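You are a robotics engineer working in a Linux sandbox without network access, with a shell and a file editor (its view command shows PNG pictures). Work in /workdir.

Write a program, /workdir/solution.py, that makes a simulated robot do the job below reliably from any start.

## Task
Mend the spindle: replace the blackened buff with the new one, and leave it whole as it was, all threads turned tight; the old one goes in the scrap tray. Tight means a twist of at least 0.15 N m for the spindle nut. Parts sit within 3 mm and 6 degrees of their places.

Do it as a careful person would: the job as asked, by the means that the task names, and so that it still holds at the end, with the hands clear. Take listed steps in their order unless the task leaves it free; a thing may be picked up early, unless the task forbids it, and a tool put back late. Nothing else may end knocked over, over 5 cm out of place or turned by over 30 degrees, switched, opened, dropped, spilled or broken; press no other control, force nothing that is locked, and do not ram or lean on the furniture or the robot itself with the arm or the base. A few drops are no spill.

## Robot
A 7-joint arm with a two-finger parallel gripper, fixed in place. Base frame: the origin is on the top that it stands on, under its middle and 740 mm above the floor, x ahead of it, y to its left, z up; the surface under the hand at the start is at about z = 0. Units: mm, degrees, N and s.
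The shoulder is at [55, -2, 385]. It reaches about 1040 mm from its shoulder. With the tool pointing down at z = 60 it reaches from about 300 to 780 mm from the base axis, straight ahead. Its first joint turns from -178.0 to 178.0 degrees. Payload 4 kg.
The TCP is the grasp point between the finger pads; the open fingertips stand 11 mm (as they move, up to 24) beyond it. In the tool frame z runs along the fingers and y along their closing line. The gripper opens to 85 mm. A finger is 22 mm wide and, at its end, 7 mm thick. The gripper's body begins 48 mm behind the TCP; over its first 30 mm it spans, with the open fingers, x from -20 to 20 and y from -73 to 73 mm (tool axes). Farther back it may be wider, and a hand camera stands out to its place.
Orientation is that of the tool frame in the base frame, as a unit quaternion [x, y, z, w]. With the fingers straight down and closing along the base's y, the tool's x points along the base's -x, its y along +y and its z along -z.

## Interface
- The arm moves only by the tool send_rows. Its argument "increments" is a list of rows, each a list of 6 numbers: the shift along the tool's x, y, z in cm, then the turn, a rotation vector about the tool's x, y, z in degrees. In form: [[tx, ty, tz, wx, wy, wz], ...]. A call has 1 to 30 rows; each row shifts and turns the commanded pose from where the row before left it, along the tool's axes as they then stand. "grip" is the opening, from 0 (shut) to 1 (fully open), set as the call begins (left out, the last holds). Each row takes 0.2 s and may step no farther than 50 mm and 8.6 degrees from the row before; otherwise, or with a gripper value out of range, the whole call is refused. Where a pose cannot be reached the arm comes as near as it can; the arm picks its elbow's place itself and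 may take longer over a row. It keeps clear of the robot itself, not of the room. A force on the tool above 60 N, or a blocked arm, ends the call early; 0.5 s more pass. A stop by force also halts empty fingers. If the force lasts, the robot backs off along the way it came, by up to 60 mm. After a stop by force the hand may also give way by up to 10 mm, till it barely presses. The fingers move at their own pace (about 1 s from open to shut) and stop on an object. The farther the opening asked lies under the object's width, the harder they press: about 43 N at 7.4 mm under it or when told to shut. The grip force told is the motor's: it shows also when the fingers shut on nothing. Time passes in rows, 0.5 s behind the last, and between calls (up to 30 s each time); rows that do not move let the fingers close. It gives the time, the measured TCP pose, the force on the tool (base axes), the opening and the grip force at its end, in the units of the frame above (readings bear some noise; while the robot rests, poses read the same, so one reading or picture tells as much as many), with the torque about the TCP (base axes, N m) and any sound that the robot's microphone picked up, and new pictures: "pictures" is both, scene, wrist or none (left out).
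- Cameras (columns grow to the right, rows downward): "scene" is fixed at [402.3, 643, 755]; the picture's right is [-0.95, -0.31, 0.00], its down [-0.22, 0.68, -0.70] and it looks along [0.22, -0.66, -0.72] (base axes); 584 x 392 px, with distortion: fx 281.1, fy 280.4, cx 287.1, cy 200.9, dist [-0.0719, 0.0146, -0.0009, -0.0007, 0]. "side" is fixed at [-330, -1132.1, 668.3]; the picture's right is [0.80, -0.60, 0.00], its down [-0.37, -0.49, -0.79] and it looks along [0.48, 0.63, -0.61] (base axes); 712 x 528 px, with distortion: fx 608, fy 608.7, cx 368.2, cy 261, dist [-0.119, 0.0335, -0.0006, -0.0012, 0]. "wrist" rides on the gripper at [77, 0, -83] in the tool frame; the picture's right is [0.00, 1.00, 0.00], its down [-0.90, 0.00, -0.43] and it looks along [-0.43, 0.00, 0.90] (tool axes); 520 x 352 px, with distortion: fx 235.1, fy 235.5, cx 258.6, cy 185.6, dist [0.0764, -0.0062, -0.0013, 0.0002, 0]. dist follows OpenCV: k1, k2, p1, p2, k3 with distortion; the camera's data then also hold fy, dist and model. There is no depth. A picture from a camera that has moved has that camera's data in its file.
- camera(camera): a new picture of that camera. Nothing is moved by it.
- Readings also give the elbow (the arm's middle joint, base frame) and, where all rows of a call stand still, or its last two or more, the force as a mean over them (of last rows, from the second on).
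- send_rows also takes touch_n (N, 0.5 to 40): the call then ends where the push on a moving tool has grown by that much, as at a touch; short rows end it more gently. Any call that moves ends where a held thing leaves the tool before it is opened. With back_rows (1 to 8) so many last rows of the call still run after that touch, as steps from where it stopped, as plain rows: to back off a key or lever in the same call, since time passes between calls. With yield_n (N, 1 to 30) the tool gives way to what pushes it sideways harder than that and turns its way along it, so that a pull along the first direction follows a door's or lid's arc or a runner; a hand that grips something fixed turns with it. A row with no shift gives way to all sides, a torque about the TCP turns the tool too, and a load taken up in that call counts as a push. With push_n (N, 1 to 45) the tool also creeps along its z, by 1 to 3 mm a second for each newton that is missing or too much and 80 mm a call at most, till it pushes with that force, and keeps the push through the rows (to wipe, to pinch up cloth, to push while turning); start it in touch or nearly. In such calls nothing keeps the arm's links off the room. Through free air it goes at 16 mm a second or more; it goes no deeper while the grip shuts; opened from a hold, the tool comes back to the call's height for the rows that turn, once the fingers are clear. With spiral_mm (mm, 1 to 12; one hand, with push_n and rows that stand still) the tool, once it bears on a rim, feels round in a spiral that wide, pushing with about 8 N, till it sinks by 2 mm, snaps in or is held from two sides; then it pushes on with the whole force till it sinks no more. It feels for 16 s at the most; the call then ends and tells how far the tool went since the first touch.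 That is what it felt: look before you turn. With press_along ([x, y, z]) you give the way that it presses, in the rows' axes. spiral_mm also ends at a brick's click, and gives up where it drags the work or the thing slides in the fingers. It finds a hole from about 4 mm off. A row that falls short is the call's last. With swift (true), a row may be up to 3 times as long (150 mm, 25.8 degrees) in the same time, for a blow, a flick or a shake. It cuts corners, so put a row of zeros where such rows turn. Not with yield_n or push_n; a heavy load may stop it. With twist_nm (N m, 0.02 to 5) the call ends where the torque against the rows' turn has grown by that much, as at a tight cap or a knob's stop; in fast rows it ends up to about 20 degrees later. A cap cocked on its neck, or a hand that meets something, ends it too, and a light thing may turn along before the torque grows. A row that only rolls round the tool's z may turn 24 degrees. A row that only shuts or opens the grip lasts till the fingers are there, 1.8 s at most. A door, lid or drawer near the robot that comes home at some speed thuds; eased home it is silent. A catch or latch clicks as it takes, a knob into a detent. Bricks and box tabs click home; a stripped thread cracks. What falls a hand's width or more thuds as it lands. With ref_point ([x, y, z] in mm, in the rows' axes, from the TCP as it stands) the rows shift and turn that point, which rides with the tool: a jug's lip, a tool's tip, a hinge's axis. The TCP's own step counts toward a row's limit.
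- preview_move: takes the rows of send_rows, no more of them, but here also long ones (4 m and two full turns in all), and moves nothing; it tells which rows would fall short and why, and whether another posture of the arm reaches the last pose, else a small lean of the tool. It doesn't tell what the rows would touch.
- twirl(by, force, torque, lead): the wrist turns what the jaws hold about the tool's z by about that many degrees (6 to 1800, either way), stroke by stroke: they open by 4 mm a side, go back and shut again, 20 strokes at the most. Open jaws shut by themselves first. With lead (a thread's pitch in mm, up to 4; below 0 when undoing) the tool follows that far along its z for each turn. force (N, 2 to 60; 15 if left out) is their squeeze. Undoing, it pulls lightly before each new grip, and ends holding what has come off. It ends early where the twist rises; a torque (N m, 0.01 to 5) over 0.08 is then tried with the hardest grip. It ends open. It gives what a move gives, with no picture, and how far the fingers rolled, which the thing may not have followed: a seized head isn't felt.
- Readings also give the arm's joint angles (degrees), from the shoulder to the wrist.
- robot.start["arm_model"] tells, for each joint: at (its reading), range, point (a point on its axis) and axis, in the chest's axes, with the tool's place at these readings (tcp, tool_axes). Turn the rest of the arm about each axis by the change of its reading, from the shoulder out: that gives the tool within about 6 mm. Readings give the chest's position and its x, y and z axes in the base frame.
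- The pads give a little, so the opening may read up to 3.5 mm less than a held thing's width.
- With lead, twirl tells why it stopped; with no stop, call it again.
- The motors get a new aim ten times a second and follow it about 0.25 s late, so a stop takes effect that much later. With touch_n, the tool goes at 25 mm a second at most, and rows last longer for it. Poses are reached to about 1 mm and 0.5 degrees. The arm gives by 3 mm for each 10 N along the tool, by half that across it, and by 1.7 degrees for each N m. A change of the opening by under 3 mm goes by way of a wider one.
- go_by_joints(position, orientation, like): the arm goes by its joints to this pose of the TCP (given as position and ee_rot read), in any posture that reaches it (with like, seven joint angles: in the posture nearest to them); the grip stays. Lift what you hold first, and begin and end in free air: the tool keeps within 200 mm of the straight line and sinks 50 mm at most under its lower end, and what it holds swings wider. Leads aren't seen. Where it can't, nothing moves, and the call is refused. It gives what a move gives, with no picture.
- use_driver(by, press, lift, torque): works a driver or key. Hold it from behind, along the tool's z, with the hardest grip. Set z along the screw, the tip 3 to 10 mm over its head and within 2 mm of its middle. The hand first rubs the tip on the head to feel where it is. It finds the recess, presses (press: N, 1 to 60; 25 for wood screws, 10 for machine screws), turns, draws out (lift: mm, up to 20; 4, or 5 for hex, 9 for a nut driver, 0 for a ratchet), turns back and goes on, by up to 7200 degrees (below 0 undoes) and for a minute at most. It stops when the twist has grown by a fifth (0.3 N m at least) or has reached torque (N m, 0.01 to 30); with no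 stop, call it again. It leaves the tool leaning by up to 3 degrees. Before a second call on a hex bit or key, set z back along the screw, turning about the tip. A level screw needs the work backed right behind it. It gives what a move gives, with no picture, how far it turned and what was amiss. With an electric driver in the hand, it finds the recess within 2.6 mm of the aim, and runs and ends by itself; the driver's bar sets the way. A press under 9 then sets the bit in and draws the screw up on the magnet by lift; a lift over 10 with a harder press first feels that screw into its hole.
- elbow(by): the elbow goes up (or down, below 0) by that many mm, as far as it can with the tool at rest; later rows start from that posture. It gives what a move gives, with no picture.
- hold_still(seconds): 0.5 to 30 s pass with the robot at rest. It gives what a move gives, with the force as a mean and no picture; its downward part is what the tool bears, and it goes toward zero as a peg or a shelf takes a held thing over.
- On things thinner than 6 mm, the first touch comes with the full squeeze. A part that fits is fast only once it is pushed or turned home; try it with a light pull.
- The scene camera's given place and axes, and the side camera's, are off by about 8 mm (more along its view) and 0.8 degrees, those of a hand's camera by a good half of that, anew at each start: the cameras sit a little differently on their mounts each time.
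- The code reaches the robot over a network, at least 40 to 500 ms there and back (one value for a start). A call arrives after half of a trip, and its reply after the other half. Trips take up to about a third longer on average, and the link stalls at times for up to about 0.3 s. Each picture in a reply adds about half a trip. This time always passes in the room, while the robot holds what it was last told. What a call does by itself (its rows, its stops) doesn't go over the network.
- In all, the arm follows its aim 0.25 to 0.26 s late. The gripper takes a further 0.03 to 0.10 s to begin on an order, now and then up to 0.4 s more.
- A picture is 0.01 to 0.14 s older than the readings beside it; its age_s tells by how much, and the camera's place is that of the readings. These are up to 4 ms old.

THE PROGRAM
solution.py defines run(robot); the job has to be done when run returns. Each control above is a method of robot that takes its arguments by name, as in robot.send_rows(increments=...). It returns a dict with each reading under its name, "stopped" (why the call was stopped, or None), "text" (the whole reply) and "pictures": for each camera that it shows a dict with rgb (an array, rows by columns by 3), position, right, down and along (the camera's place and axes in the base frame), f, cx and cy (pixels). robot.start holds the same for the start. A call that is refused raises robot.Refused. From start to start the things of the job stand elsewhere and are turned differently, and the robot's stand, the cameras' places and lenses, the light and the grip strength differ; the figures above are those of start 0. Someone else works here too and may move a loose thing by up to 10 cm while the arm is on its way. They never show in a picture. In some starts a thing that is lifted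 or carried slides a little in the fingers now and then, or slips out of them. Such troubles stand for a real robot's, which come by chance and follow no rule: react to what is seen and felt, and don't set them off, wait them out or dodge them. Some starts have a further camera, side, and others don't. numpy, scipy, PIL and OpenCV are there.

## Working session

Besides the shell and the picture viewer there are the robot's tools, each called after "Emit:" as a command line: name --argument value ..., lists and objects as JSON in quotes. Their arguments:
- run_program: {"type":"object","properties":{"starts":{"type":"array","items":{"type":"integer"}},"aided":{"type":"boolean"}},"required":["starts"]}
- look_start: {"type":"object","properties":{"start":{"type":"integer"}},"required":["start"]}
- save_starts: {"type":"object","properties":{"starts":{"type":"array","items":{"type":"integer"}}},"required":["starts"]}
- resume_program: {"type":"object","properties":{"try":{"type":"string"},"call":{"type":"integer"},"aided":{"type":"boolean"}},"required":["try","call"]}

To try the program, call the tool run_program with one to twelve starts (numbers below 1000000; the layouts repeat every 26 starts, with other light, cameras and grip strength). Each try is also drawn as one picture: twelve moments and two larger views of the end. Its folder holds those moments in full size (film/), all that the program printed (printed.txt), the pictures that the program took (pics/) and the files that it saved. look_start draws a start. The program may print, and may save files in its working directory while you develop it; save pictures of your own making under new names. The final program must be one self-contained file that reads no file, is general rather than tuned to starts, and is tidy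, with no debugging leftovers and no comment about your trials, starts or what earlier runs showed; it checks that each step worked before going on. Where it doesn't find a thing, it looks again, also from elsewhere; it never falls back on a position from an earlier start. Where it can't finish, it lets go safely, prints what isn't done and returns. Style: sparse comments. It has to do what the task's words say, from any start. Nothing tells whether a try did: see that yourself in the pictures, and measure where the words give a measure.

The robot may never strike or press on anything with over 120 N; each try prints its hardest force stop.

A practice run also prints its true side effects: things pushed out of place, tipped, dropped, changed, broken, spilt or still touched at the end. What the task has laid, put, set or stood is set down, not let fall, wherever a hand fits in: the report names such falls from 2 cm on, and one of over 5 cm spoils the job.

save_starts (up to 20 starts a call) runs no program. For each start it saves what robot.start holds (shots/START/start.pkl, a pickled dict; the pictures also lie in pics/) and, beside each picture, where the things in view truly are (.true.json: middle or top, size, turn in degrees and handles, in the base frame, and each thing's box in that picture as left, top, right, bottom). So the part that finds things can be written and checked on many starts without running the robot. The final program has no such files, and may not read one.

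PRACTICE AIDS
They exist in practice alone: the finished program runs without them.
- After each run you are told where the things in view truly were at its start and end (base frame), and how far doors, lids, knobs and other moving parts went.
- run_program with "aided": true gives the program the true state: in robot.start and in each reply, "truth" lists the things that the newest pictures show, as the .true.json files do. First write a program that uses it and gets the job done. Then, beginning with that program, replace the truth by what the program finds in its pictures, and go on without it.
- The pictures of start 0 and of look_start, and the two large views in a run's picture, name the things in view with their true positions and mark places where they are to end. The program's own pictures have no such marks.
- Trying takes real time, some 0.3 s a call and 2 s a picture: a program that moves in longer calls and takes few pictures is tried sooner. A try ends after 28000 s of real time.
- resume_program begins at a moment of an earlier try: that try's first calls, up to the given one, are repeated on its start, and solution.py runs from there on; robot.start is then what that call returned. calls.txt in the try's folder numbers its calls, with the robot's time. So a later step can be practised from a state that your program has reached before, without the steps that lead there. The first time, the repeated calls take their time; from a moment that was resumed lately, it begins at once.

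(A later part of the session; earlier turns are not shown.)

```bash
cd /workdir; cat dev/src/1_vision.py dev/src/2_find.py
```

```text
"""Replaces the blackened buff on the polishing spindle. Units: mm, degrees, N, N m."""
from collections import namedtuple
from contextlib import suppress
from itertools import cycle, product

import cv2
import numpy as np
from scipy import ndimage
from scipy.optimize import least_squares, minimize
from scipy.spatial.transform import Rotation

UP = np.array([0.0, 0.0, 1.0])

# Colours as log(R/G), log(B/G), taken against the bench's own.
BENCH, WHITE, STEEL, BLUE, WOOD, YELLOW, RED, GREEN, DARK, PLATE, UNSEEN = range(11)
TINTS = {(0, 0): BENCH, (0.15, 0.02): WHITE, (0.125, 0.1): STEEL, (0.06, 0.16): BLUE, (0.31, -0.19): WOOD,
         (0.33, -0.52): YELLOW, (0.14, -0.38): YELLOW, (0.08, -0.19): YELLOW, (0.7, 0): RED, (-0.35, -0.1): GREEN}

# width: where it is gripped; seat: its underside on the spindle; grip: TCP over its underside;
# face: inner radius, outer radius and height of the ring that shows its colour;
# rims, the edges seen from above, and profile, its outline: (radius, height).
Part = namedtuple("Part", "name width radius height seat grip colours face rims profile")
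CAP = Part("cap", 18, 9, 20, 143, 26.5, (RED,), (0, 8, 12), ((8.8, 16),), ((9, 0), (9, 16), (5, 20)))
NUT = Part("nut", 27, 13.5, 15, 127, 25.7, (YELLOW,), (5.5, 12.5, 15),
           ((13.5, 15.4), (4.2, 15.4)), ((7.5, 0), (7.5, 4), (13.5, 4), (13.5, 15)))
FLANGE = Part("flange", 24, 20, 12, 114, 29.5, (BLUE, DARK), (7, 18, 6),
              ((20.3, 2.5), (11.7, 12.3), (5.8, 12.3)), ((20, 0), (20, 3), (12, 6), (12, 12)))
COTTON = Part("cotton wheel", 53, 27, 18, 96, 23.8, (YELLOW,), (7, 24, 18),
              ((27.1, 16.8), (5.3, 18)), ((27, 0), (27, 18)))
SPACER = Part("spacer", 24, 12, 14, 82, 26.4, (WHITE, STEEL, DARK), (6.5, 11, 14),
              ((12, 14), (5.5, 14)), ((12, 0), (12, 14)))
OLD_BUFF = Part("blackened buff", 52, 27, 16, 66, 23.0, (DARK,), (7, 24, 14),
                ((27.2, 13), (5.4, 14.3)), ((27, 0), (27, 15)))
BUFF = OLD_BUFF._replace(name="new buff", colours=(WHITE,))
ONE_WAY = (CAP, NUT, FLANGE)
PLATE_HALF, PLATE_TOP = 60.0, 12.0
TRAY_HALF, TRAY_TOP = 65.0, 30.0
GROUNDS = {BENCH: 0.0, RED: 4.0, WOOD: 9.0, PLATE: 16.0}


def flat(p, z=0.0):
    return np.array([p[0], p[1], z], float)


def bearing(p):
    return np.degrees(np.arctan2(p[1], p[0]))


def towards(heading):
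    a = np.radians(heading)
    return np.stack([np.cos(a), np.sin(a), np.zeros_like(a)], -1)


def ring(centre, radius, z, n=36):
    return flat(centre, z) + radius * towards(np.arange(n) * 360.0 / n)


def disc(radius):
    n = int(radius)
    return np.hypot(*np.mgrid[-n:n + 1, -n:n + 1]) <= radius


def apart(p, q):
    return np.linalg.norm((p - q)[..., :2], axis=-1)


def square(centre, half, yaw, z):
    return flat(centre, z) + half * np.sqrt(2) * towards(yaw + 45 + np.arange(4) * 90.0)


def outside_square(points, centre, half, yaw):
    return np.abs((points - centre) @ towards(yaw + np.array([0.0, 90.0])).T).max(-1) - half


def grid(centre, half, step, z):
    t = np.arange(-half, half + step / 2, step)
    return np.stack(np.broadcast_arrays(centre[0] + t[:, None], centre[1] + t[None], z), -1)


class Shot:
    """A picture, its colour classes and its camera; mount corrects the camera's given pose."""

    def __init__(self, picture, mount=np.zeros(6), bench=None):
        self.picture = picture
        self.set_mount(mount)
        rgb = picture["rgb"].astype(np.float32)
        self.tone = cv2.GaussianBlur(rgb, (0, 0), 0.6) / 100
        self.redness = self.tone @ np.float32([1, -1.2, 0])
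        log = np.log(cv2.GaussianBlur(rgb, (0, 0), 0.9) + 4)
        light, tint = log[..., 1], log[..., [0, 2]] - log[..., [1]]
        lit = light > 3.6
        if bench is None:
            bench = np.median(tint[lit & (tint[..., 0] <= np.percentile(tint[lit][:, 0], 12))], 0)
        for _ in range(3):
            alike = lit & (np.abs(tint - bench).max(-1) < 0.05)
            if alike.sum() > 3000:
                bench = np.median(tint[alike], 0)
        self.bench = bench
        self.blueness = self.tone @ np.float32([0, -2 * np.exp(bench[1]), 2])
        self.tint = (tint - bench).astype(np.float32)
        self.light = light - (np.median(light[alike]) if alike.any() else 4.5)
        nearest = np.linalg.norm(self.tint[:, :, None] - np.float32(list(TINTS)), axis=-1).argmin(-1)
        self.colour = np.uint8(list(TINTS.values()))[nearest]
        self.colour[(self.light < -0.85) & np.isin(self.colour, (STEEL, BLUE, WOOD))] = DARK
        self.colour[(self.light < -0.3) & (self.colour == WHITE)] = DARK
        self.colour[(self.tone.min(-1) > 2.3) & (self.colour == STEEL)] = WHITE

    def set_mount(self, mount):
        given = np.column_stack([self.picture[k] for k in ("right", "down", "along")])
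        self.origin = self.picture["position"] + given @ mount[:3]
        self.axes = given @ Rotation.from_rotvec(mount[3:], degrees=True).as_matrix()

    def project(self, points):
        c = self.picture
        local = (np.asarray(points, float) - self.origin) @ self.axes
        depth = np.maximum(local[..., 2], 1e-3)
        x, y = np.clip(local[..., 0] / depth, -1.5, 1.5), np.clip(local[..., 1] / depth, -1.5, 1.5)
        k1, k2, p1, p2, k3 = c.get("dist", np.zeros(5))
        r2 = x * x + y * y
        gain = 1 + r2 * (k1 + r2 * (k2 + r2 * k3))
        u = c["f"] * (x * gain + 2 * p1 * x * y + p2 * (r2 + 2 * x * x)) + c["cx"]
        v = c.get("fy", c["f"]) * (y * gain + p1 * (r2 + 2 * y * y) + 2 * p2 * x * y) + c["cy"]
        return np.stack([u, v], -1)

    def on_plane(self, pixels, z):
        c = self.picture
        lens = np.array([[c["f"], 0, c["cx"]], [0, c.get("fy", c["f"]), c["cy"]], [0, 0, 1]])
        xy = cv2.undistortPoints(np.reshape(pixels, (-1, 1, 2)).astype(float), lens, np.array(c.get("dist", np.zeros(5))))
        rays = np.column_stack([xy[:, 0], np.ones(len(xy))]) @ self.axes.T
        return self.origin + rays * ((z - self.origin[2]) / np.minimum(rays[:, 2], -1e-3))[:, None]

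    def edgy(self):
        return np.hypot(*np.gradient(self.light)) > 0.07

    def pixels(self, points):
        u, v = np.rint(self.project(points)).astype(int).T
        return v.clip(0, self.colour.shape[0] - 1), u.clip(0, self.colour.shape[1] - 1)

    def covered(self, points):
        """The pixels within the convex outline of these points."""
        outline = cv2.convexHull(np.rint(16 * self.project(points)).astype(np.int32))
        return cv2.fillConvexPoly(np.zeros_like(self.colour), outline, 1, shift=4) > 0

    def hide(self, points):
        self.colour[self.covered(points)] = UNSEEN

    def colour_at(self, points):
        u, v = np.moveaxis(np.rint(self.project(points)).astype(int), -1, 0)
        rows, columns = self.colour.shape
        inside = (u >= 0) & (u < columns) & (v >= 0) & (v < rows)
        return np.where(inside, self.colour[v.clip(0, rows - 1), u.clip(0, columns - 1)], UNSEEN)

    def share(self, points, *colours):
        return np.isin(self.colour_at(points), colours).mean()

    def edges(self, image, points, tangents, reach):
        """Seeks the edge across each model point: its normal, its place along that, and its strength."""
        pixels = self.project(points)
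        normals = (self.project(points + tangents) - pixels)[:, ::-1] * [1, -1]
        normals /= np.linalg.norm(normals, axis=1, keepdims=True) + 1e-9
        steps = np.arange(-reach - 1, reach + 1.1, 0.5)
        u, v = np.moveaxis((pixels[:, None] + steps[:, None] * normals[:, None]).astype(np.float32), -1, 0)
        profile = np.atleast_3d(cv2.remap(image, u, v, cv2.INTER_CUBIC, borderMode=cv2.BORDER_REPLICATE))
        slope = np.linalg.norm(profile[:, 2:] - profile[:, :-2], axis=-1)
        k = (slope[:, 1:-1] * np.exp(-0.5 * (steps[2:-2] / reach) ** 2)).argmax(1) + 1
        before, peak, after = (slope[np.arange(len(k)), k + i] for i in (-1, 0, 1))
        shift = np.clip(0.5 * (after - before) / np.maximum(2 * peak - before - after, 1e-6), -1, 1)
        return normals, (normals * pixels).sum(1) + steps[k + 1] + 0.5 * shift, peak


def fit_edges(model, x, spread, reaches):
    """Fits x so that the outlines of model(x), each (shot, image, points, tangents, used), lie on edges.

    Returns x and the share of the outlines that found an edge."""
    start = x = np.array(x, float)
    for reach in reaches:
        found = []
        for shot, image, points, tangents, used in model(x):
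            normals, places, strength = shot.edges(image, points, tangents, reach)
            found.append((normals, places, np.minimum(strength / 0.05, 1) * used, used))

        def misses(y):
            return np.concatenate([(shot.project(points) * normals).sum(1) - places
                                   for (shot, _, points, _, _), (normals, places, _, _) in zip(model(y), found)])

        weights = np.concatenate([f[2] for f in found])
        x = least_squares(lambda y: np.r_[misses(y) * weights, 0.3 * (y - start) / spread], x,
                          loss="cauchy", f_scale=0.15 * reach + 0.1, max_nfev=12).x
    return x, ((np.abs(misses(x)) < 0.8) & (weights > 0.5)).sum() / max(sum(f[3].sum() for f in found), 1)


def spot_spindle(shot):
    """The likeliest red cap over a yellow wheel over a blue plate, with a score."""
    count, _, stats, middles = cv2.connectedComponentsWithStats((shot.colour == RED).astype(np.uint8))
    best = (0.0, None)
    for i in range(1, count):
        p = shot.on_plane(middles[i], CAP.seat + 11)[0]
        size = np.sqrt(stats[i, cv2.CC_STAT_AREA]) * np.linalg.norm(p - shot.origin) / shot.picture["f"]
        if 10 < size < 32 and 250 < np.hypot(*p[:2]) < 850:
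            wheel = shot.share(ring(p, 23, COTTON.seat + 15), YELLOW, WOOD)
            plate = shot.share(ring(p, 50, PLATE_TOP), BLUE)
            best = max(best, (wheel * plate, flat(p)), key=lambda b: b[0])
    return best


def plate_outline(centre, yaw):
    normals = np.repeat(towards(yaw + np.arange(4) * 90.0), 14, 0)
    tangents = np.cross(UP, normals)
    return flat(centre) + PLATE_HALF * normals + tangents * np.tile(np.linspace(-54, 54, 14), 4)[:, None], normals


def plate_match(shot, centre, yaw, margin=7):
    points, normals = plate_outline(centre, yaw)
    points = points + PLATE_TOP * UP
    return shot.share(points - margin * normals, BLUE) - shot.share(points + margin * normals, BLUE)


def plate_edges(shot, centre, yaw):
    points, normals = plate_outline(centre, yaw)
    near = ((shot.picture["position"] - points) * normals).sum(1) > 0
    points = points + np.where(near, 0, PLATE_TOP)[:, None] * UP
    clear = (shot.colour_at(points - 7 * normals) == BLUE) & (shot.colour_at(points + 7 * normals) == BENCH)
    return shot, shot.blueness, points, np.cross(UP, normals), clear


def fit_plate(shot, centre, yaw, reach):
    """The stand's middle and yaw within reach of centre, or None if too little of its plate shows."""
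    for step, half, turns in ((8, reach, (-24, -12, 0, 12, 24)), (3, 6, (-6, -3, 0, 3, 6)))[reach < 8:]:
        centre, yaw = max(((p, yaw + turn) for p in grid(centre, half, step, 0.0).reshape(-1, 3) for turn in turns),
                          key=lambda g: sum(plate_match(shot, *g, margin) for margin in (step, 2 * step)))
    x, quality = fit_edges(lambda x: [plate_edges(shot, x, x[2])], [*centre[:2], yaw], np.array([10, 10, 5]), (5, 3, 2))
    sides = plate_edges(shot, x, x[2])[4].reshape(2, 2, -1).sum((0, 2))
    return (flat(x), x[2]) if quality > 0.7 and sides.min() >= 5 and sides.sum() >= 16 else None


def calibrate(shots, centre):
    """Fits the spindle's axis and the hand camera's mount to the outlines of the cap and the plate."""
    def model(x):
        outlines = []
        for shot in shots:
            shot.set_mount(x[4:])
            normals = towards(np.arange(0, 360, 10.0))
            near = normals @ (shot.picture["position"] - flat(centre)) > 0
            points = flat(x, CAP.seat) + x[3] * normals + np.where(near, 0, CAP.rims[0][1])[:, None] * UP
            outlines += [plate_edges(shot, x, x[2]),
                         (shot, shot.redness, points, np.cross(UP, normals), np.ones(len(points), bool))]
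        return outlines

    yaw = max(np.arange(0, 90, 2.0), key=lambda yaw: sum(plate_match(shot, centre, yaw) for shot in shots))
    x, quality = fit_edges(model, [*centre[:2], yaw, CAP.radius, 0, 0, 0, 0, 0, 0],
                           np.array([20, 20, 10, 0.3, 4, 4, 4, 0.4, 0.4, 0.4]), (12, 8, 4, 2.5, 2))
    model(x)
    return flat(x), x[2], x[4:], quality


Pose = namedtuple("Pose", "base axis")


def middle(part, pose):
    return pose.base + part.height / 2 * pose.axis


def lean(pose):
    return np.degrees(np.arccos(np.clip(pose.axis[2], -1, 1)))


def turned_over(part, pose):
    return Pose(pose.base + part.height * pose.axis, -pose.axis)


def circle(axis, count):
    first = np.cross(axis, (0.6, 0.48, 0.64))
    first /= np.linalg.norm(first)
    return towards(np.arange(count) * 360 / count)[:, :2] @ np.array([first, np.cross(axis, first)])


def body(part, pose):
    """Points on the part's outside, 20 for each circle of its profile."""
    out = circle(pose.axis, 20)
    return np.vstack([pose.base + radius * out + height * pose.axis for radius, height in part.profile])


def top_rims(shot, part, base):
    """The top rims of an upright part; for the cap, whose top is a cone, its outline."""
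    outlines = []
    for radius, height in part.rims:
        out = towards(np.linspace(0, 360, int(12 + 1.5 * radius), endpoint=False))
        near = (out @ (shot.origin - base) > 0) & (part is CAP)
        points = base + radius * out + np.where(near, 0, height)[:, None] * UP
        image = shot.redness if part is CAP else shot.tone
        outlines.append((shot, image, points, np.cross(UP, out), np.ones(len(points), bool)))
    return outlines


def fit_upright(shot, part, base):
    x, quality = fit_edges(lambda x: top_rims(shot, part, flat(x, base[2])), base[:2], 10, (3, 2))
    return Pose(flat(x, base[2]), UP), quality


def grounds_round(shot, part, place):
    """The heights of what the part may lie on, the likeliest first; none on the leaflet or the floor."""
    around = shot.colour_at(ring(place, part.radius + 9, 5))
    counts = sorted((((around == colour).sum(), z) for colour, z in GROUNDS.items()), reverse=True)
    if sum(count for count, _ in counts) <= 0.25 * (around != UNSEEN).sum():
        return []
    return [z for count, z in counts if count >= min(counts[0][0], 5)]


def candidates(shot, part, near, reach, allowed):
    """Up to four places where a patch of the part's colour and size shows, as (score, underside), best first."""
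    inner, outer, height = part.face
    step = 1.5
    cells = grid(near, reach + 45, step, height)
    mask = np.isin(shot.colour_at(cells), part.colours).astype(np.float32)
    t = np.arange(-30, 31) * step
    r = np.hypot(t[:, None], t[None])
    face, around = (r >= inner) & (r <= outer), (r >= part.radius + 6) & (r <= part.radius + 11)
    score = cv2.filter2D(mask, -1, face / face.sum() - around / around.sum())
    peaks = (score == ndimage.maximum_filter(score, 15)) & (score > 0.25) & (apart(cells, near) <= reach)
    found = []
    for i in map(tuple, np.argwhere(peaks)[np.argsort(-score[peaks])]):
        if len(found) < 4 and allowed(cells[i]) and all(apart(cells[i], p) > part.radius for _, p in found):
            for ground in grounds_round(shot, part, cells[i])[:1]:
                found.append((score[i], flat(shot.on_plane(shot.project(cells[i]), ground + height)[0], ground)))
    return found


def find_upright(shot, part, found):
    """The pose of the part among the candidates if it stands level on its face."""
    fits = [(score, *fit_upright(shot, part, place)) for score, place in found]
    score, pose, quality = max(fits, key=lambda fit: fit[0] + fit[2], default=(0, None, 0))
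    return pose if quality > 0.6 and score + quality > 1.15 else None


def overlap(shots, part, place):
    """A function that tells, from 0 to 1, how well a pose near this place covers the part's colour."""
    views = []
    for shot in shots:
        size = shot.picture["f"] / np.linalg.norm(place - shot.origin)
        half = int((part.radius + 32) * size)
        corner = np.rint(shot.project(place + part.height / 2 * UP)) - half
        colour = cv2.warpAffine(shot.colour, np.c_[np.eye(2), -corner], (2 * half, 2 * half),
                                flags=cv2.INTER_NEAREST, borderValue=UNSEEN)
        views.append((shot, corner, np.isin(colour, part.colours), colour != UNSEEN, int(14 * size) + 1))

    def match(pose):
        points, shares = body(part, pose), []
        for shot, corner, coloured, seen, margin in views:
            pixels = np.rint(16 * (shot.project(points) - corner)).astype(np.int32)
            inside = np.zeros(seen.shape, np.uint8)
            for i in range(0, len(pixels) - 20, 20):
                cv2.fillConvexPoly(inside, cv2.convexHull(pixels[i:i + 40]), 1, shift=4)
            around = cv2.polylines(inside.copy(), [cv2.convexHull(pixels)], True, 1, margin, shift=4) > inside
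            inside = inside > 0
            area = max((inside & seen).sum(), 0.7 * inside.sum(), 1)
            shares.append((inside & coloured).sum() / (area + (around & coloured).sum()))
        return np.mean(shares)

    return match


def resting(part, place, slant, heading):
    """The pose with its middle over the place, its lowest point at that height, leaning toward the heading."""
    axis = np.cos(np.radians(slant)) * UP + np.sin(np.radians(slant)) * towards(heading)
    base = flat(place) - part.height / 2 * axis
    return Pose(base + (place[2] - body(part, Pose(base, axis))[:, 2].min()) * UP, axis)


def resting_poses(shots, part, place):
    """For each way that the part can rest, how well it then covers its colour and its pose, best first."""
    def pose(x):
        return resting(part, flat(x, place[2]), slant, x[2])

    match, fits = overlap(shots, part, place), []
    for slant in (0, min(380 / part.radius, 35), 90) + {NUT: (180,), FLANGE: (135, 180)}.get(part, ()):
        height = middle(part, pose(np.zeros(3)))[2]
        start = np.mean([s.on_plane(s.project(place + part.face[2] * UP), height)[0, :2] for s in shots], 0)
        best = max(np.arange(0, 360, 20.0), key=lambda turn: match(pose((*start, turn))))
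        for turn in (0, 180, 90, -90) if slant % 180 else (0,):
            x = np.array([*start, best + turn])
            fit = minimize(lambda x: -match(pose(x)), x, method="Nelder-Mead", options=dict(
                initial_simplex=np.vstack([x, x + np.diag([4, 4, 15])]), xatol=0.5, fatol=0.003, maxfev=50))
            fits.append((-fit.fun, pose(fit.x)))
    return sorted(fits, key=lambda fit: -fit[0])


def creases(shot, part, pose):
    """The part's circular edges, used as far as they can be seen."""
    out, bore = circle(pose.axis, 24), min(part.rims[-1][0], 5.8)
    rings = part.profile + ((bore, 0),) + ((bore, part.height),) * (part is not CAP)
    points = np.vstack([pose.base + radius * out + height * pose.axis for radius, height in rings])
    tangents = np.tile(np.cross(pose.axis, out), (len(rings), 1))
    ray = (shot.origin - pose.base) / np.linalg.norm(shot.origin - pose.base)
    way = (points - pose.base)[:, None] + np.array([1, 2, 4, 7, 11, 17, 25])[:, None] * ray
    along, (radii, heights) = way @ pose.axis, np.transpose(part.profile)
    hidden = np.linalg.norm(np.cross(way, pose.axis), axis=-1) < np.interp(along, heights, radii, 0, 0) - 0.2
    used = ~hidden.any(1) & (shot.colour_at(points) != UNSEEN) & (np.abs(tangents @ ray) < 0.97)
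    return shot, shot.tone, points, tangents, used


def fit_freely(shots, part, pose):
    def moved(x):
        axis = Rotation.from_rotvec(x[3:], degrees=True).apply(pose.axis)
        return Pose(middle(part, pose) + x[:3] - part.height / 2 * axis, axis)

    x, quality = fit_edges(lambda x: [creases(shot, part, moved(x)) for shot in shots], np.zeros(6),
                           np.array([4, 4, 0.7, 2.5, 2.5, 2.5]), (5, 3, 2, 1.5))
    return moved(x), quality


def shows_collar(shot, centre):
    """Whether a dark ring shows round the bore of the nut, which means that it lies upside down."""
    rings = np.array([ring(centre, radius, centre[2] + 4.5) for radius in np.arange(5.5, 11, 0.5)])
    u, v = np.moveaxis(shot.project(rings).astype(np.float32), -1, 0)
    light = cv2.remap(np.log(shot.tone.sum(-1) + 0.1), u, v, cv2.INTER_LINEAR)
    dips = np.minimum(np.maximum.accumulate(light), np.maximum.accumulate(light[::-1])[::-1]) - light
    return np.percentile(dips.max(0), 70) > 0.06


def find_tumbled(shots, part, place):
    """The pose, however the part lies, that best fits its edges and its colour in these pictures, or None."""
    grounds, guesses = grounds_round(shots[0], part, place) or [place[2]], []
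    for ground in grounds:
        base = flat(shots[0].on_plane(shots[0].project(place + part.face[2] * UP), ground + part.face[2])[0], ground)
        guesses += [fit_upright(shot, part, base + shift)[0] for shot in shots for shift in ring((0, 0), 3, 0, 3)]
    guesses += [pose for _, pose in resting_poses(shots, part, place)]
    match = overlap(shots, part, place)
    pose, quality = max((fit_freely(shots, part, guess) for guess in guesses), key=lambda fit: fit[1] + match(fit[0]))
    if quality + match(pose) < 1.1:
        return None
    if lean(pose) > 90 and part not in ONE_WAY:
        pose = turned_over(part, pose)
    slant = 90 * round(lean(pose) / 90)
    settled = min((resting(part, flat(middle(part, pose), z), slant, bearing(pose.axis)) for z in grounds),
                  key=lambda other: abs(middle(part, other) - middle(part, pose))[2])
    if (abs(lean(pose) - slant) > (22 if len(grounds) == 1 else 5 + 60 / part.radius)
            or abs(middle(part, settled) - middle(part, pose))[2] > 4.5):
        return pose
    if part is NUT and slant != 90 and any(shows_collar(s, middle(part, settled)) for s in shots) != (slant == 180):
        settled = turned_over(part, settled)
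    return settled if lean(settled) > 45 else fit_upright(shots[0], part, settled.base)[0]


Tray = namedtuple("Tray", "centre yaw")


def find_tray(shot):
    """The largest red square that shows whole, or None."""
    mask = cv2.morphologyEx((shot.colour == RED).astype(np.uint8), cv2.MORPH_OPEN, np.ones((3, 3)))
    for outline in sorted(cv2.findContours(mask, cv2.RETR_EXTERNAL, cv2.CHAIN_APPROX_NONE)[0], key=len)[::-1][:3]:
        centre, size, yaw = cv2.minAreaRect(shot.on_plane(outline, 28)[:, :2].astype(np.float32))
        if 112 < min(size) and max(size) < 155:
            return Tray(flat(centre), yaw)
    return None


def orientation(heading, tilt=0.0):
    """Tool axes with x along the heading and the fingers leaning from straight down toward it."""
    ahead, t = towards(heading), np.radians(tilt)
    x, z = np.cos(t) * ahead + np.sin(t) * UP, np.sin(t) * ahead - np.cos(t) * UP
    return np.column_stack([x, np.cross(z, x), z])


def fingertip(gap):
    """How far the fingertips stand beyond the TCP."""
    return np.sqrt(56.8 ** 2 - (gap / 2 - 5.4) ** 2) - 32


def grip_point(part, pose, heading, tilt, width):
    """Where the TCP goes so that the pads cover most of the part and keep off the ground."""
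    centre, depth = middle(part, pose), part.height / 2 - part.grip + fingertip(part.width)
    if part is FLANGE and width > part.width:
        centre, depth = pose.base + 1.5 * pose.axis, 9
    elif abs(pose.axis[2]) < 0.5:
        depth = min(part.radius - 1.5, 11)
    sink = 11 * abs(np.sin(np.radians(tilt)))
    tip = centre + (sink - depth) * UP + np.clip(0.27 * tilt, -9, 9) * towards(heading)
    return tip - fingertip(width) * orientation(heading, tilt)[:, 2]


def finger_points(gap):
    section = ((0, 0), (7, 0), (10, 12), (14, 24), (20, 37))
    return np.array([(x, side * (gap / 2 + y), fingertip(gap) - back)
                     for x in (-11, 0, 11) for side in (-1, 1) for y, back in section])


def finger_corners(gap, side):
    half, tip = gap / 2, fingertip(gap) + 2
    section = ((half - 2, tip), (half + 10, tip), (half + 36, -35), (half + 36, -55), (half - 4, -55))
    return np.array([(x, side * y, z) for x in (-14, 14) for y, z in section])


# Points on the hand's body, its camera and the wrist; and round the fingers with what they hold.
HAND = np.vstack([[(x, y * w, z) for x in (-20, 20) for y in np.linspace(-1, 1, 7) for w, z in ((60, -20), (73, -48))],
                  [(x, y, z) for x, z in ((55, -62), (100, -75), (100, -110)) for y in (-40, -20, 0, 20, 40)],
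                  *[ring((0, 0), r, z, 12) for r, z in ((42, -85), (48, -140), (55, -200), (60, -260), (65, -320))]])
FINGERS = np.vstack([ring((0, 0), 28, 28, 12), [(0, y, 22) for y in (-48, 0, 48)]])


def largest_hull(mask):
    """The convex outline of the mask's largest patch, as a mask and as corners."""
    labels = ndimage.label(mask)[0]
    cells = np.argwhere(labels == np.bincount(labels[labels > 0]).argmax())
    corners = cv2.convexHull(cells[:, ::-1].astype(np.int32))
    return cv2.fillConvexPoly(np.zeros(mask.shape, np.uint8), corners, 1) > 0, cv2.approxPolyDP(corners, 2, True)[:, 0]


class Worktop:
    """A map from above: the bare bench, its edge, the board and the leaflet."""

    STEP, HALF = 4.0, 560

    def __init__(self, shots, spindle, shoulder):
        self.spindle, self.shoulder = spindle, shoulder
        self.cells = grid(spindle, self.HALF, self.STEP, 0.0)
        seen = np.array([shot.colour_at(self.cells) for shot in shots])
        bare, wood = (seen == BENCH).any(0), (seen == WOOD).any(0)
        pale = ndimage.binary_opening((seen == WHITE).any(0) & ~bare & ~wood, disc(2))
        tall, self.behind_foot = np.zeros(bare.shape, bool), np.zeros(bare.shape)
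        if pale.sum() * self.STEP ** 2 > 100 ** 2:
            tall, corners = largest_hull(ndimage.binary_closing(pale, disc(1)))
            corners = self.cells[corners[:, 1], corners[:, 0]]
            outward = np.cross(UP, np.roll(corners, -1, 0) - corners)
            foot = outward[((spindle - corners) * outward).sum(1).argmax()]
            along = self.cells @ foot / np.linalg.norm(foot)
            self.behind_foot = along[tall].max() - along
            tall |= (seen == UNSEEN).all(0) & (self.behind_foot > 0)
        self.bare = ndimage.binary_opening(~ndimage.binary_opening(~bare, disc(1)), disc(2)) & ~tall
        self.from_tall = self.distance(~tall) - self.distance(tall)
        self.from_edge = self.distance(largest_hull(self.bare)[0])
        self.from_board = self.distance(~ndimage.binary_opening(wood & ~bare & ~tall, disc(8)))

    def distance(self, mask):
        return ndimage.distance_transform_edt(mask) * self.STEP if not mask.all() else np.full(mask.shape, 1e3)

    def at(self, layer, points):
        index = np.rint((np.asarray(points)[..., :2] - self.cells[0, 0, :2]) / self.STEP).astype(int)
        index = index.clip(0, len(layer) - 1)
        return layer[index[..., 0], index[..., 1]]

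    def within(self, centre, radius):
        return apart(self.cells, centre) < radius

    def clearance(self, points):
        """How far the points stay from the leaflet, which leans back, and from the spindle."""
        leaflet = np.maximum(self.at(self.from_tall, points), 0.45 * points[:, 2] - self.at(self.behind_foot, points))
        leaflet[points[:, 2] > 290] = 1e3
        beside = apart(points, self.spindle) - np.where(points[:, 2] < 125, 27, 14)
        return np.minimum(leaflet, np.maximum(beside, points[:, 2] - 163)).min()

    def spots(self, part, others):
        """Free places for the part, best first; others are the (place, radius) of what lies about."""
        free = self.bare.copy()
        for place, radius in others:
            free &= ~self.within(place, radius)
        room = self.distance(free) - part.radius
        away = np.linalg.norm(self.cells - self.spindle, axis=-1)
        reach = apart(self.cells, self.shoulder)
        cost = (away + 8 * np.maximum(40 - room, 0) + 4 * np.maximum(135 - away, 0)
                + 4 * np.maximum(90 - self.from_tall, 0) + 2 * np.maximum(100 - self.from_edge, 0))
        usable = ((room > 24) & (away > 112) & (self.from_tall > 60) & (self.from_edge > 45)
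                  & (reach > 340) & (reach < 695))
        for spot in self.cells[usable][np.argsort(cost[usable])]:
            if self.at(self.from_tall, np.linspace(self.spindle, spot, 12)).min() > 40:
                yield spot
```

```bash
cd /workdir; cat dev/src/3_arm.py
```

```text
class Failed(Exception):
    """The job cannot go on."""


class Mishap(Exception):
    """A part is not where it should be; it is sought and the step is begun again."""


def wrap(angle):
    return (angle + 180) % 360 - 180


def angles(axes):
    heading = bearing(axes[:, 1]) + 90
    return heading, np.degrees(np.arctan2(axes[2, 0], axes[:, 0] @ towards(heading)))


class Arm:
    """Moves by rows, keeping track of the commanded pose."""

    STILL = [0.0] * 6

    def __init__(self, robot):
        self.robot = robot
        self.held, self.width = None, 0.0
        self.heard = ""
        self.note(robot.start)
        self.aim, self.aim_axes = self.p, self.axes
        model = robot.start["arm_model"]
        shoulder, elbow, wrist = (np.array(model["point"][i]) for i in (1, 3, 5))
        self.shoulder = np.array(robot.start["chest position"]) + shoulder @ np.array(robot.start["chest axes"])
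        self.upper, self.fore = np.linalg.norm(elbow - shoulder), np.linalg.norm(wrist - elbow)
        self.hand = np.linalg.norm(model["tcp"] - wrist)

    def note(self, reply):
        self.reply = reply
        self.p = np.array(reply["position"], float)
        self.axes = Rotation.from_quat(reply["ee_rot"]).as_matrix()
        self.gap = reply["finger_gap"]
        self.force = np.array(reply.get("mean force", reply["force"]), float)
        self.twist = reply["ft_torque"][2]
        self.stopped = reply.get("stopped") or next((key for key in reply if "out of reach" in key), None)
        self.heard += str(reply.get("heard", ""))

    def reaches(self, p, axes):
        """Whether the pose can be had with the elbow up and the wrist neither straight nor at its stops."""
        wrist = p - self.hand * axes[:, 2] - self.shoulder
        far, span = np.linalg.norm(wrist), self.upper + self.fore
        if not 0.37 * span < far < span - 15:
            return False
        bend = np.arccos((far ** 2 + self.fore ** 2 - self.upper ** 2) / (2 * far * self.fore))
        slope, ahead = np.arcsin(wrist[2] / far) - bend, towards(bearing(wrist))
        along = axes[:, 2] @ (np.cos(slope) * ahead + np.sin(slope) * UP)
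        inward = axes[:, 2] @ (np.sin(slope) * ahead - np.cos(slope) * UP)
        return -0.33 < along < 0.93 and inward > 0.05

    def send(self, rows, gap=None, pictures="none", **options):
        if gap is not None:
            options["grip"] = float(np.clip(gap / 85, 0, 1))
        while rows:
            part, rows = np.array(rows[:30], float), rows[30:]
            self.note(self.robot.send_rows(increments=part.tolist(), pictures="none" if rows else pictures, **options))
            start = self.aim
            for row in part:
                self.aim = self.aim + self.aim_axes @ row[:3] * 10
                self.aim_axes = self.aim_axes @ Rotation.from_rotvec(row[3:], degrees=True).as_matrix()
            if self.stopped:
                way = self.aim - start
                if "row's line" in self.stopped and way.any() and not np.round(part[:, 3:], 1).any():
                    self.aim = start + way * ((self.p - start) @ way) / (way @ way)
                else:
                    self.adopt_pose()
                break
        if self.held and (self.gap < self.width - 5 or "left the tool" in (self.stopped or "")):
            raise Mishap(f"the {self.held.name} slips out of the fingers")

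    def adopt_pose(self):
        self.aim, self.aim_axes = self.p, self.axes

    def poses(self, start, end, step=45):
        """The poses between two (place, heading, tilt); the wrist turns the way that does not wind it up."""
        (p0, h0, t0), (p1, h1, t1) = start, end
        h1 = h0 + wrap(bearing(p1) - bearing(p0)) + wrap(h1 - bearing(p1)) - wrap(h0 - bearing(p0))
        count = int(max(np.linalg.norm(p1 - p0) / step, np.hypot(h1 - h0, t1 - t0) / 7.8)) + 1
        return [(p0 + s * (p1 - p0), orientation(h0 + s * (h1 - h0), t0 + s * (t1 - t0)))
                for s in np.arange(1, count + 1) / count]

    def go(self, p, heading=None, tilt=0.0, step=45, first=0, still=0, **options):
        """Goes straight to p; first and still are the rows of rest before and after."""
        here, here_axes = self.aim, self.aim_axes
        if heading is None:
            count = int(np.linalg.norm(p - here) / step) + 1
            rows = [[*((p - here) @ here_axes / 10 / count), 0, 0, 0]] * count
        else:
            rows, now = [], angles(here_axes)
            askew = Rotation.from_matrix(here_axes.T @ orientation(*now)).as_rotvec(degrees=True)
            if np.linalg.norm(askew) > 0.7:
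                count = int(np.linalg.norm(askew) / 8) + 1
                rows, here_axes = [[0, 0, 0, *(askew / count)]] * count, orientation(*now)
            for place, axes in self.poses((here, *now), (p, heading, tilt), step):
                rows.append([*((place - here) @ here_axes / 10),
                             *Rotation.from_matrix(here_axes.T @ axes).as_rotvec(degrees=True)])
                here, here_axes = place, axes
        self.send([self.STILL] * first + rows + [self.STILL] * still, **options)

    def go_z(self, z, **options):
        self.go(flat(self.aim, z), **options)

    def go_exactly(self, p, heading, tilt=0.0, **options):
        for _ in range(3):
            self.go(p, heading, tilt, step=20, still=2, **options)
            miss, turn = self.p - self.aim, Rotation.from_matrix(self.aim_axes.T @ self.axes).as_rotvec()
            if np.linalg.norm(miss * [1, 1, 0.6]) < 0.9 and np.linalg.norm(turn) < np.radians(0.8):
                return
            self.aim = self.aim + 0.7 * miss
            self.aim_axes = self.aim_axes @ Rotation.from_rotvec(0.7 * turn).as_matrix()

    def set_gap(self, gap, **options):
        self.send([self.STILL], gap, **options)

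    def roll(self, turn, lift=0.0, rise=0.0, gap=None, **options):
        """Sets the grip, shifts up by lift, then turns clockwise as seen from above while going up by rise."""
        count = int(abs(turn) / 8.2) + 1
        rows = [self.STILL] * (gap is not None) + [[0, 0, -lift / 10, 0, 0, 0]]
        self.send(rows + [[0, 0, -rise / 10 / count, 0, 0, turn / count]] * count, gap, **options)

    def feel_for_hole(self, width):
        self.send([self.STILL] * 3, push_n=8, spiral_mm=width, press_along=(-UP @ self.axes).tolist())
        self.adopt_pose()

    def tidy_posture(self):
        """Brings the elbow back up and undoes a flipped wrist; call it in free air."""
        q = self.reply["joint angles"]
        if q[5] < 0 or abs(q[4]) > 100:
            self.go_z(max(self.aim[2], 330))
            self.note(self.robot.go_by_joints(position=self.p.tolist(), orientation=list(self.reply["ee_rot"]),
                                              like=[float(bearing(self.p)), 40, 0, 67, 0, 73, 0]))
            self.adopt_pose()
        elif abs(q[2] + 0.23 * wrap(angles(self.axes)[0] - bearing(self.p))) > 30:
            self.note(self.robot.elbow(by=200))
            self.adopt_pose()
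```

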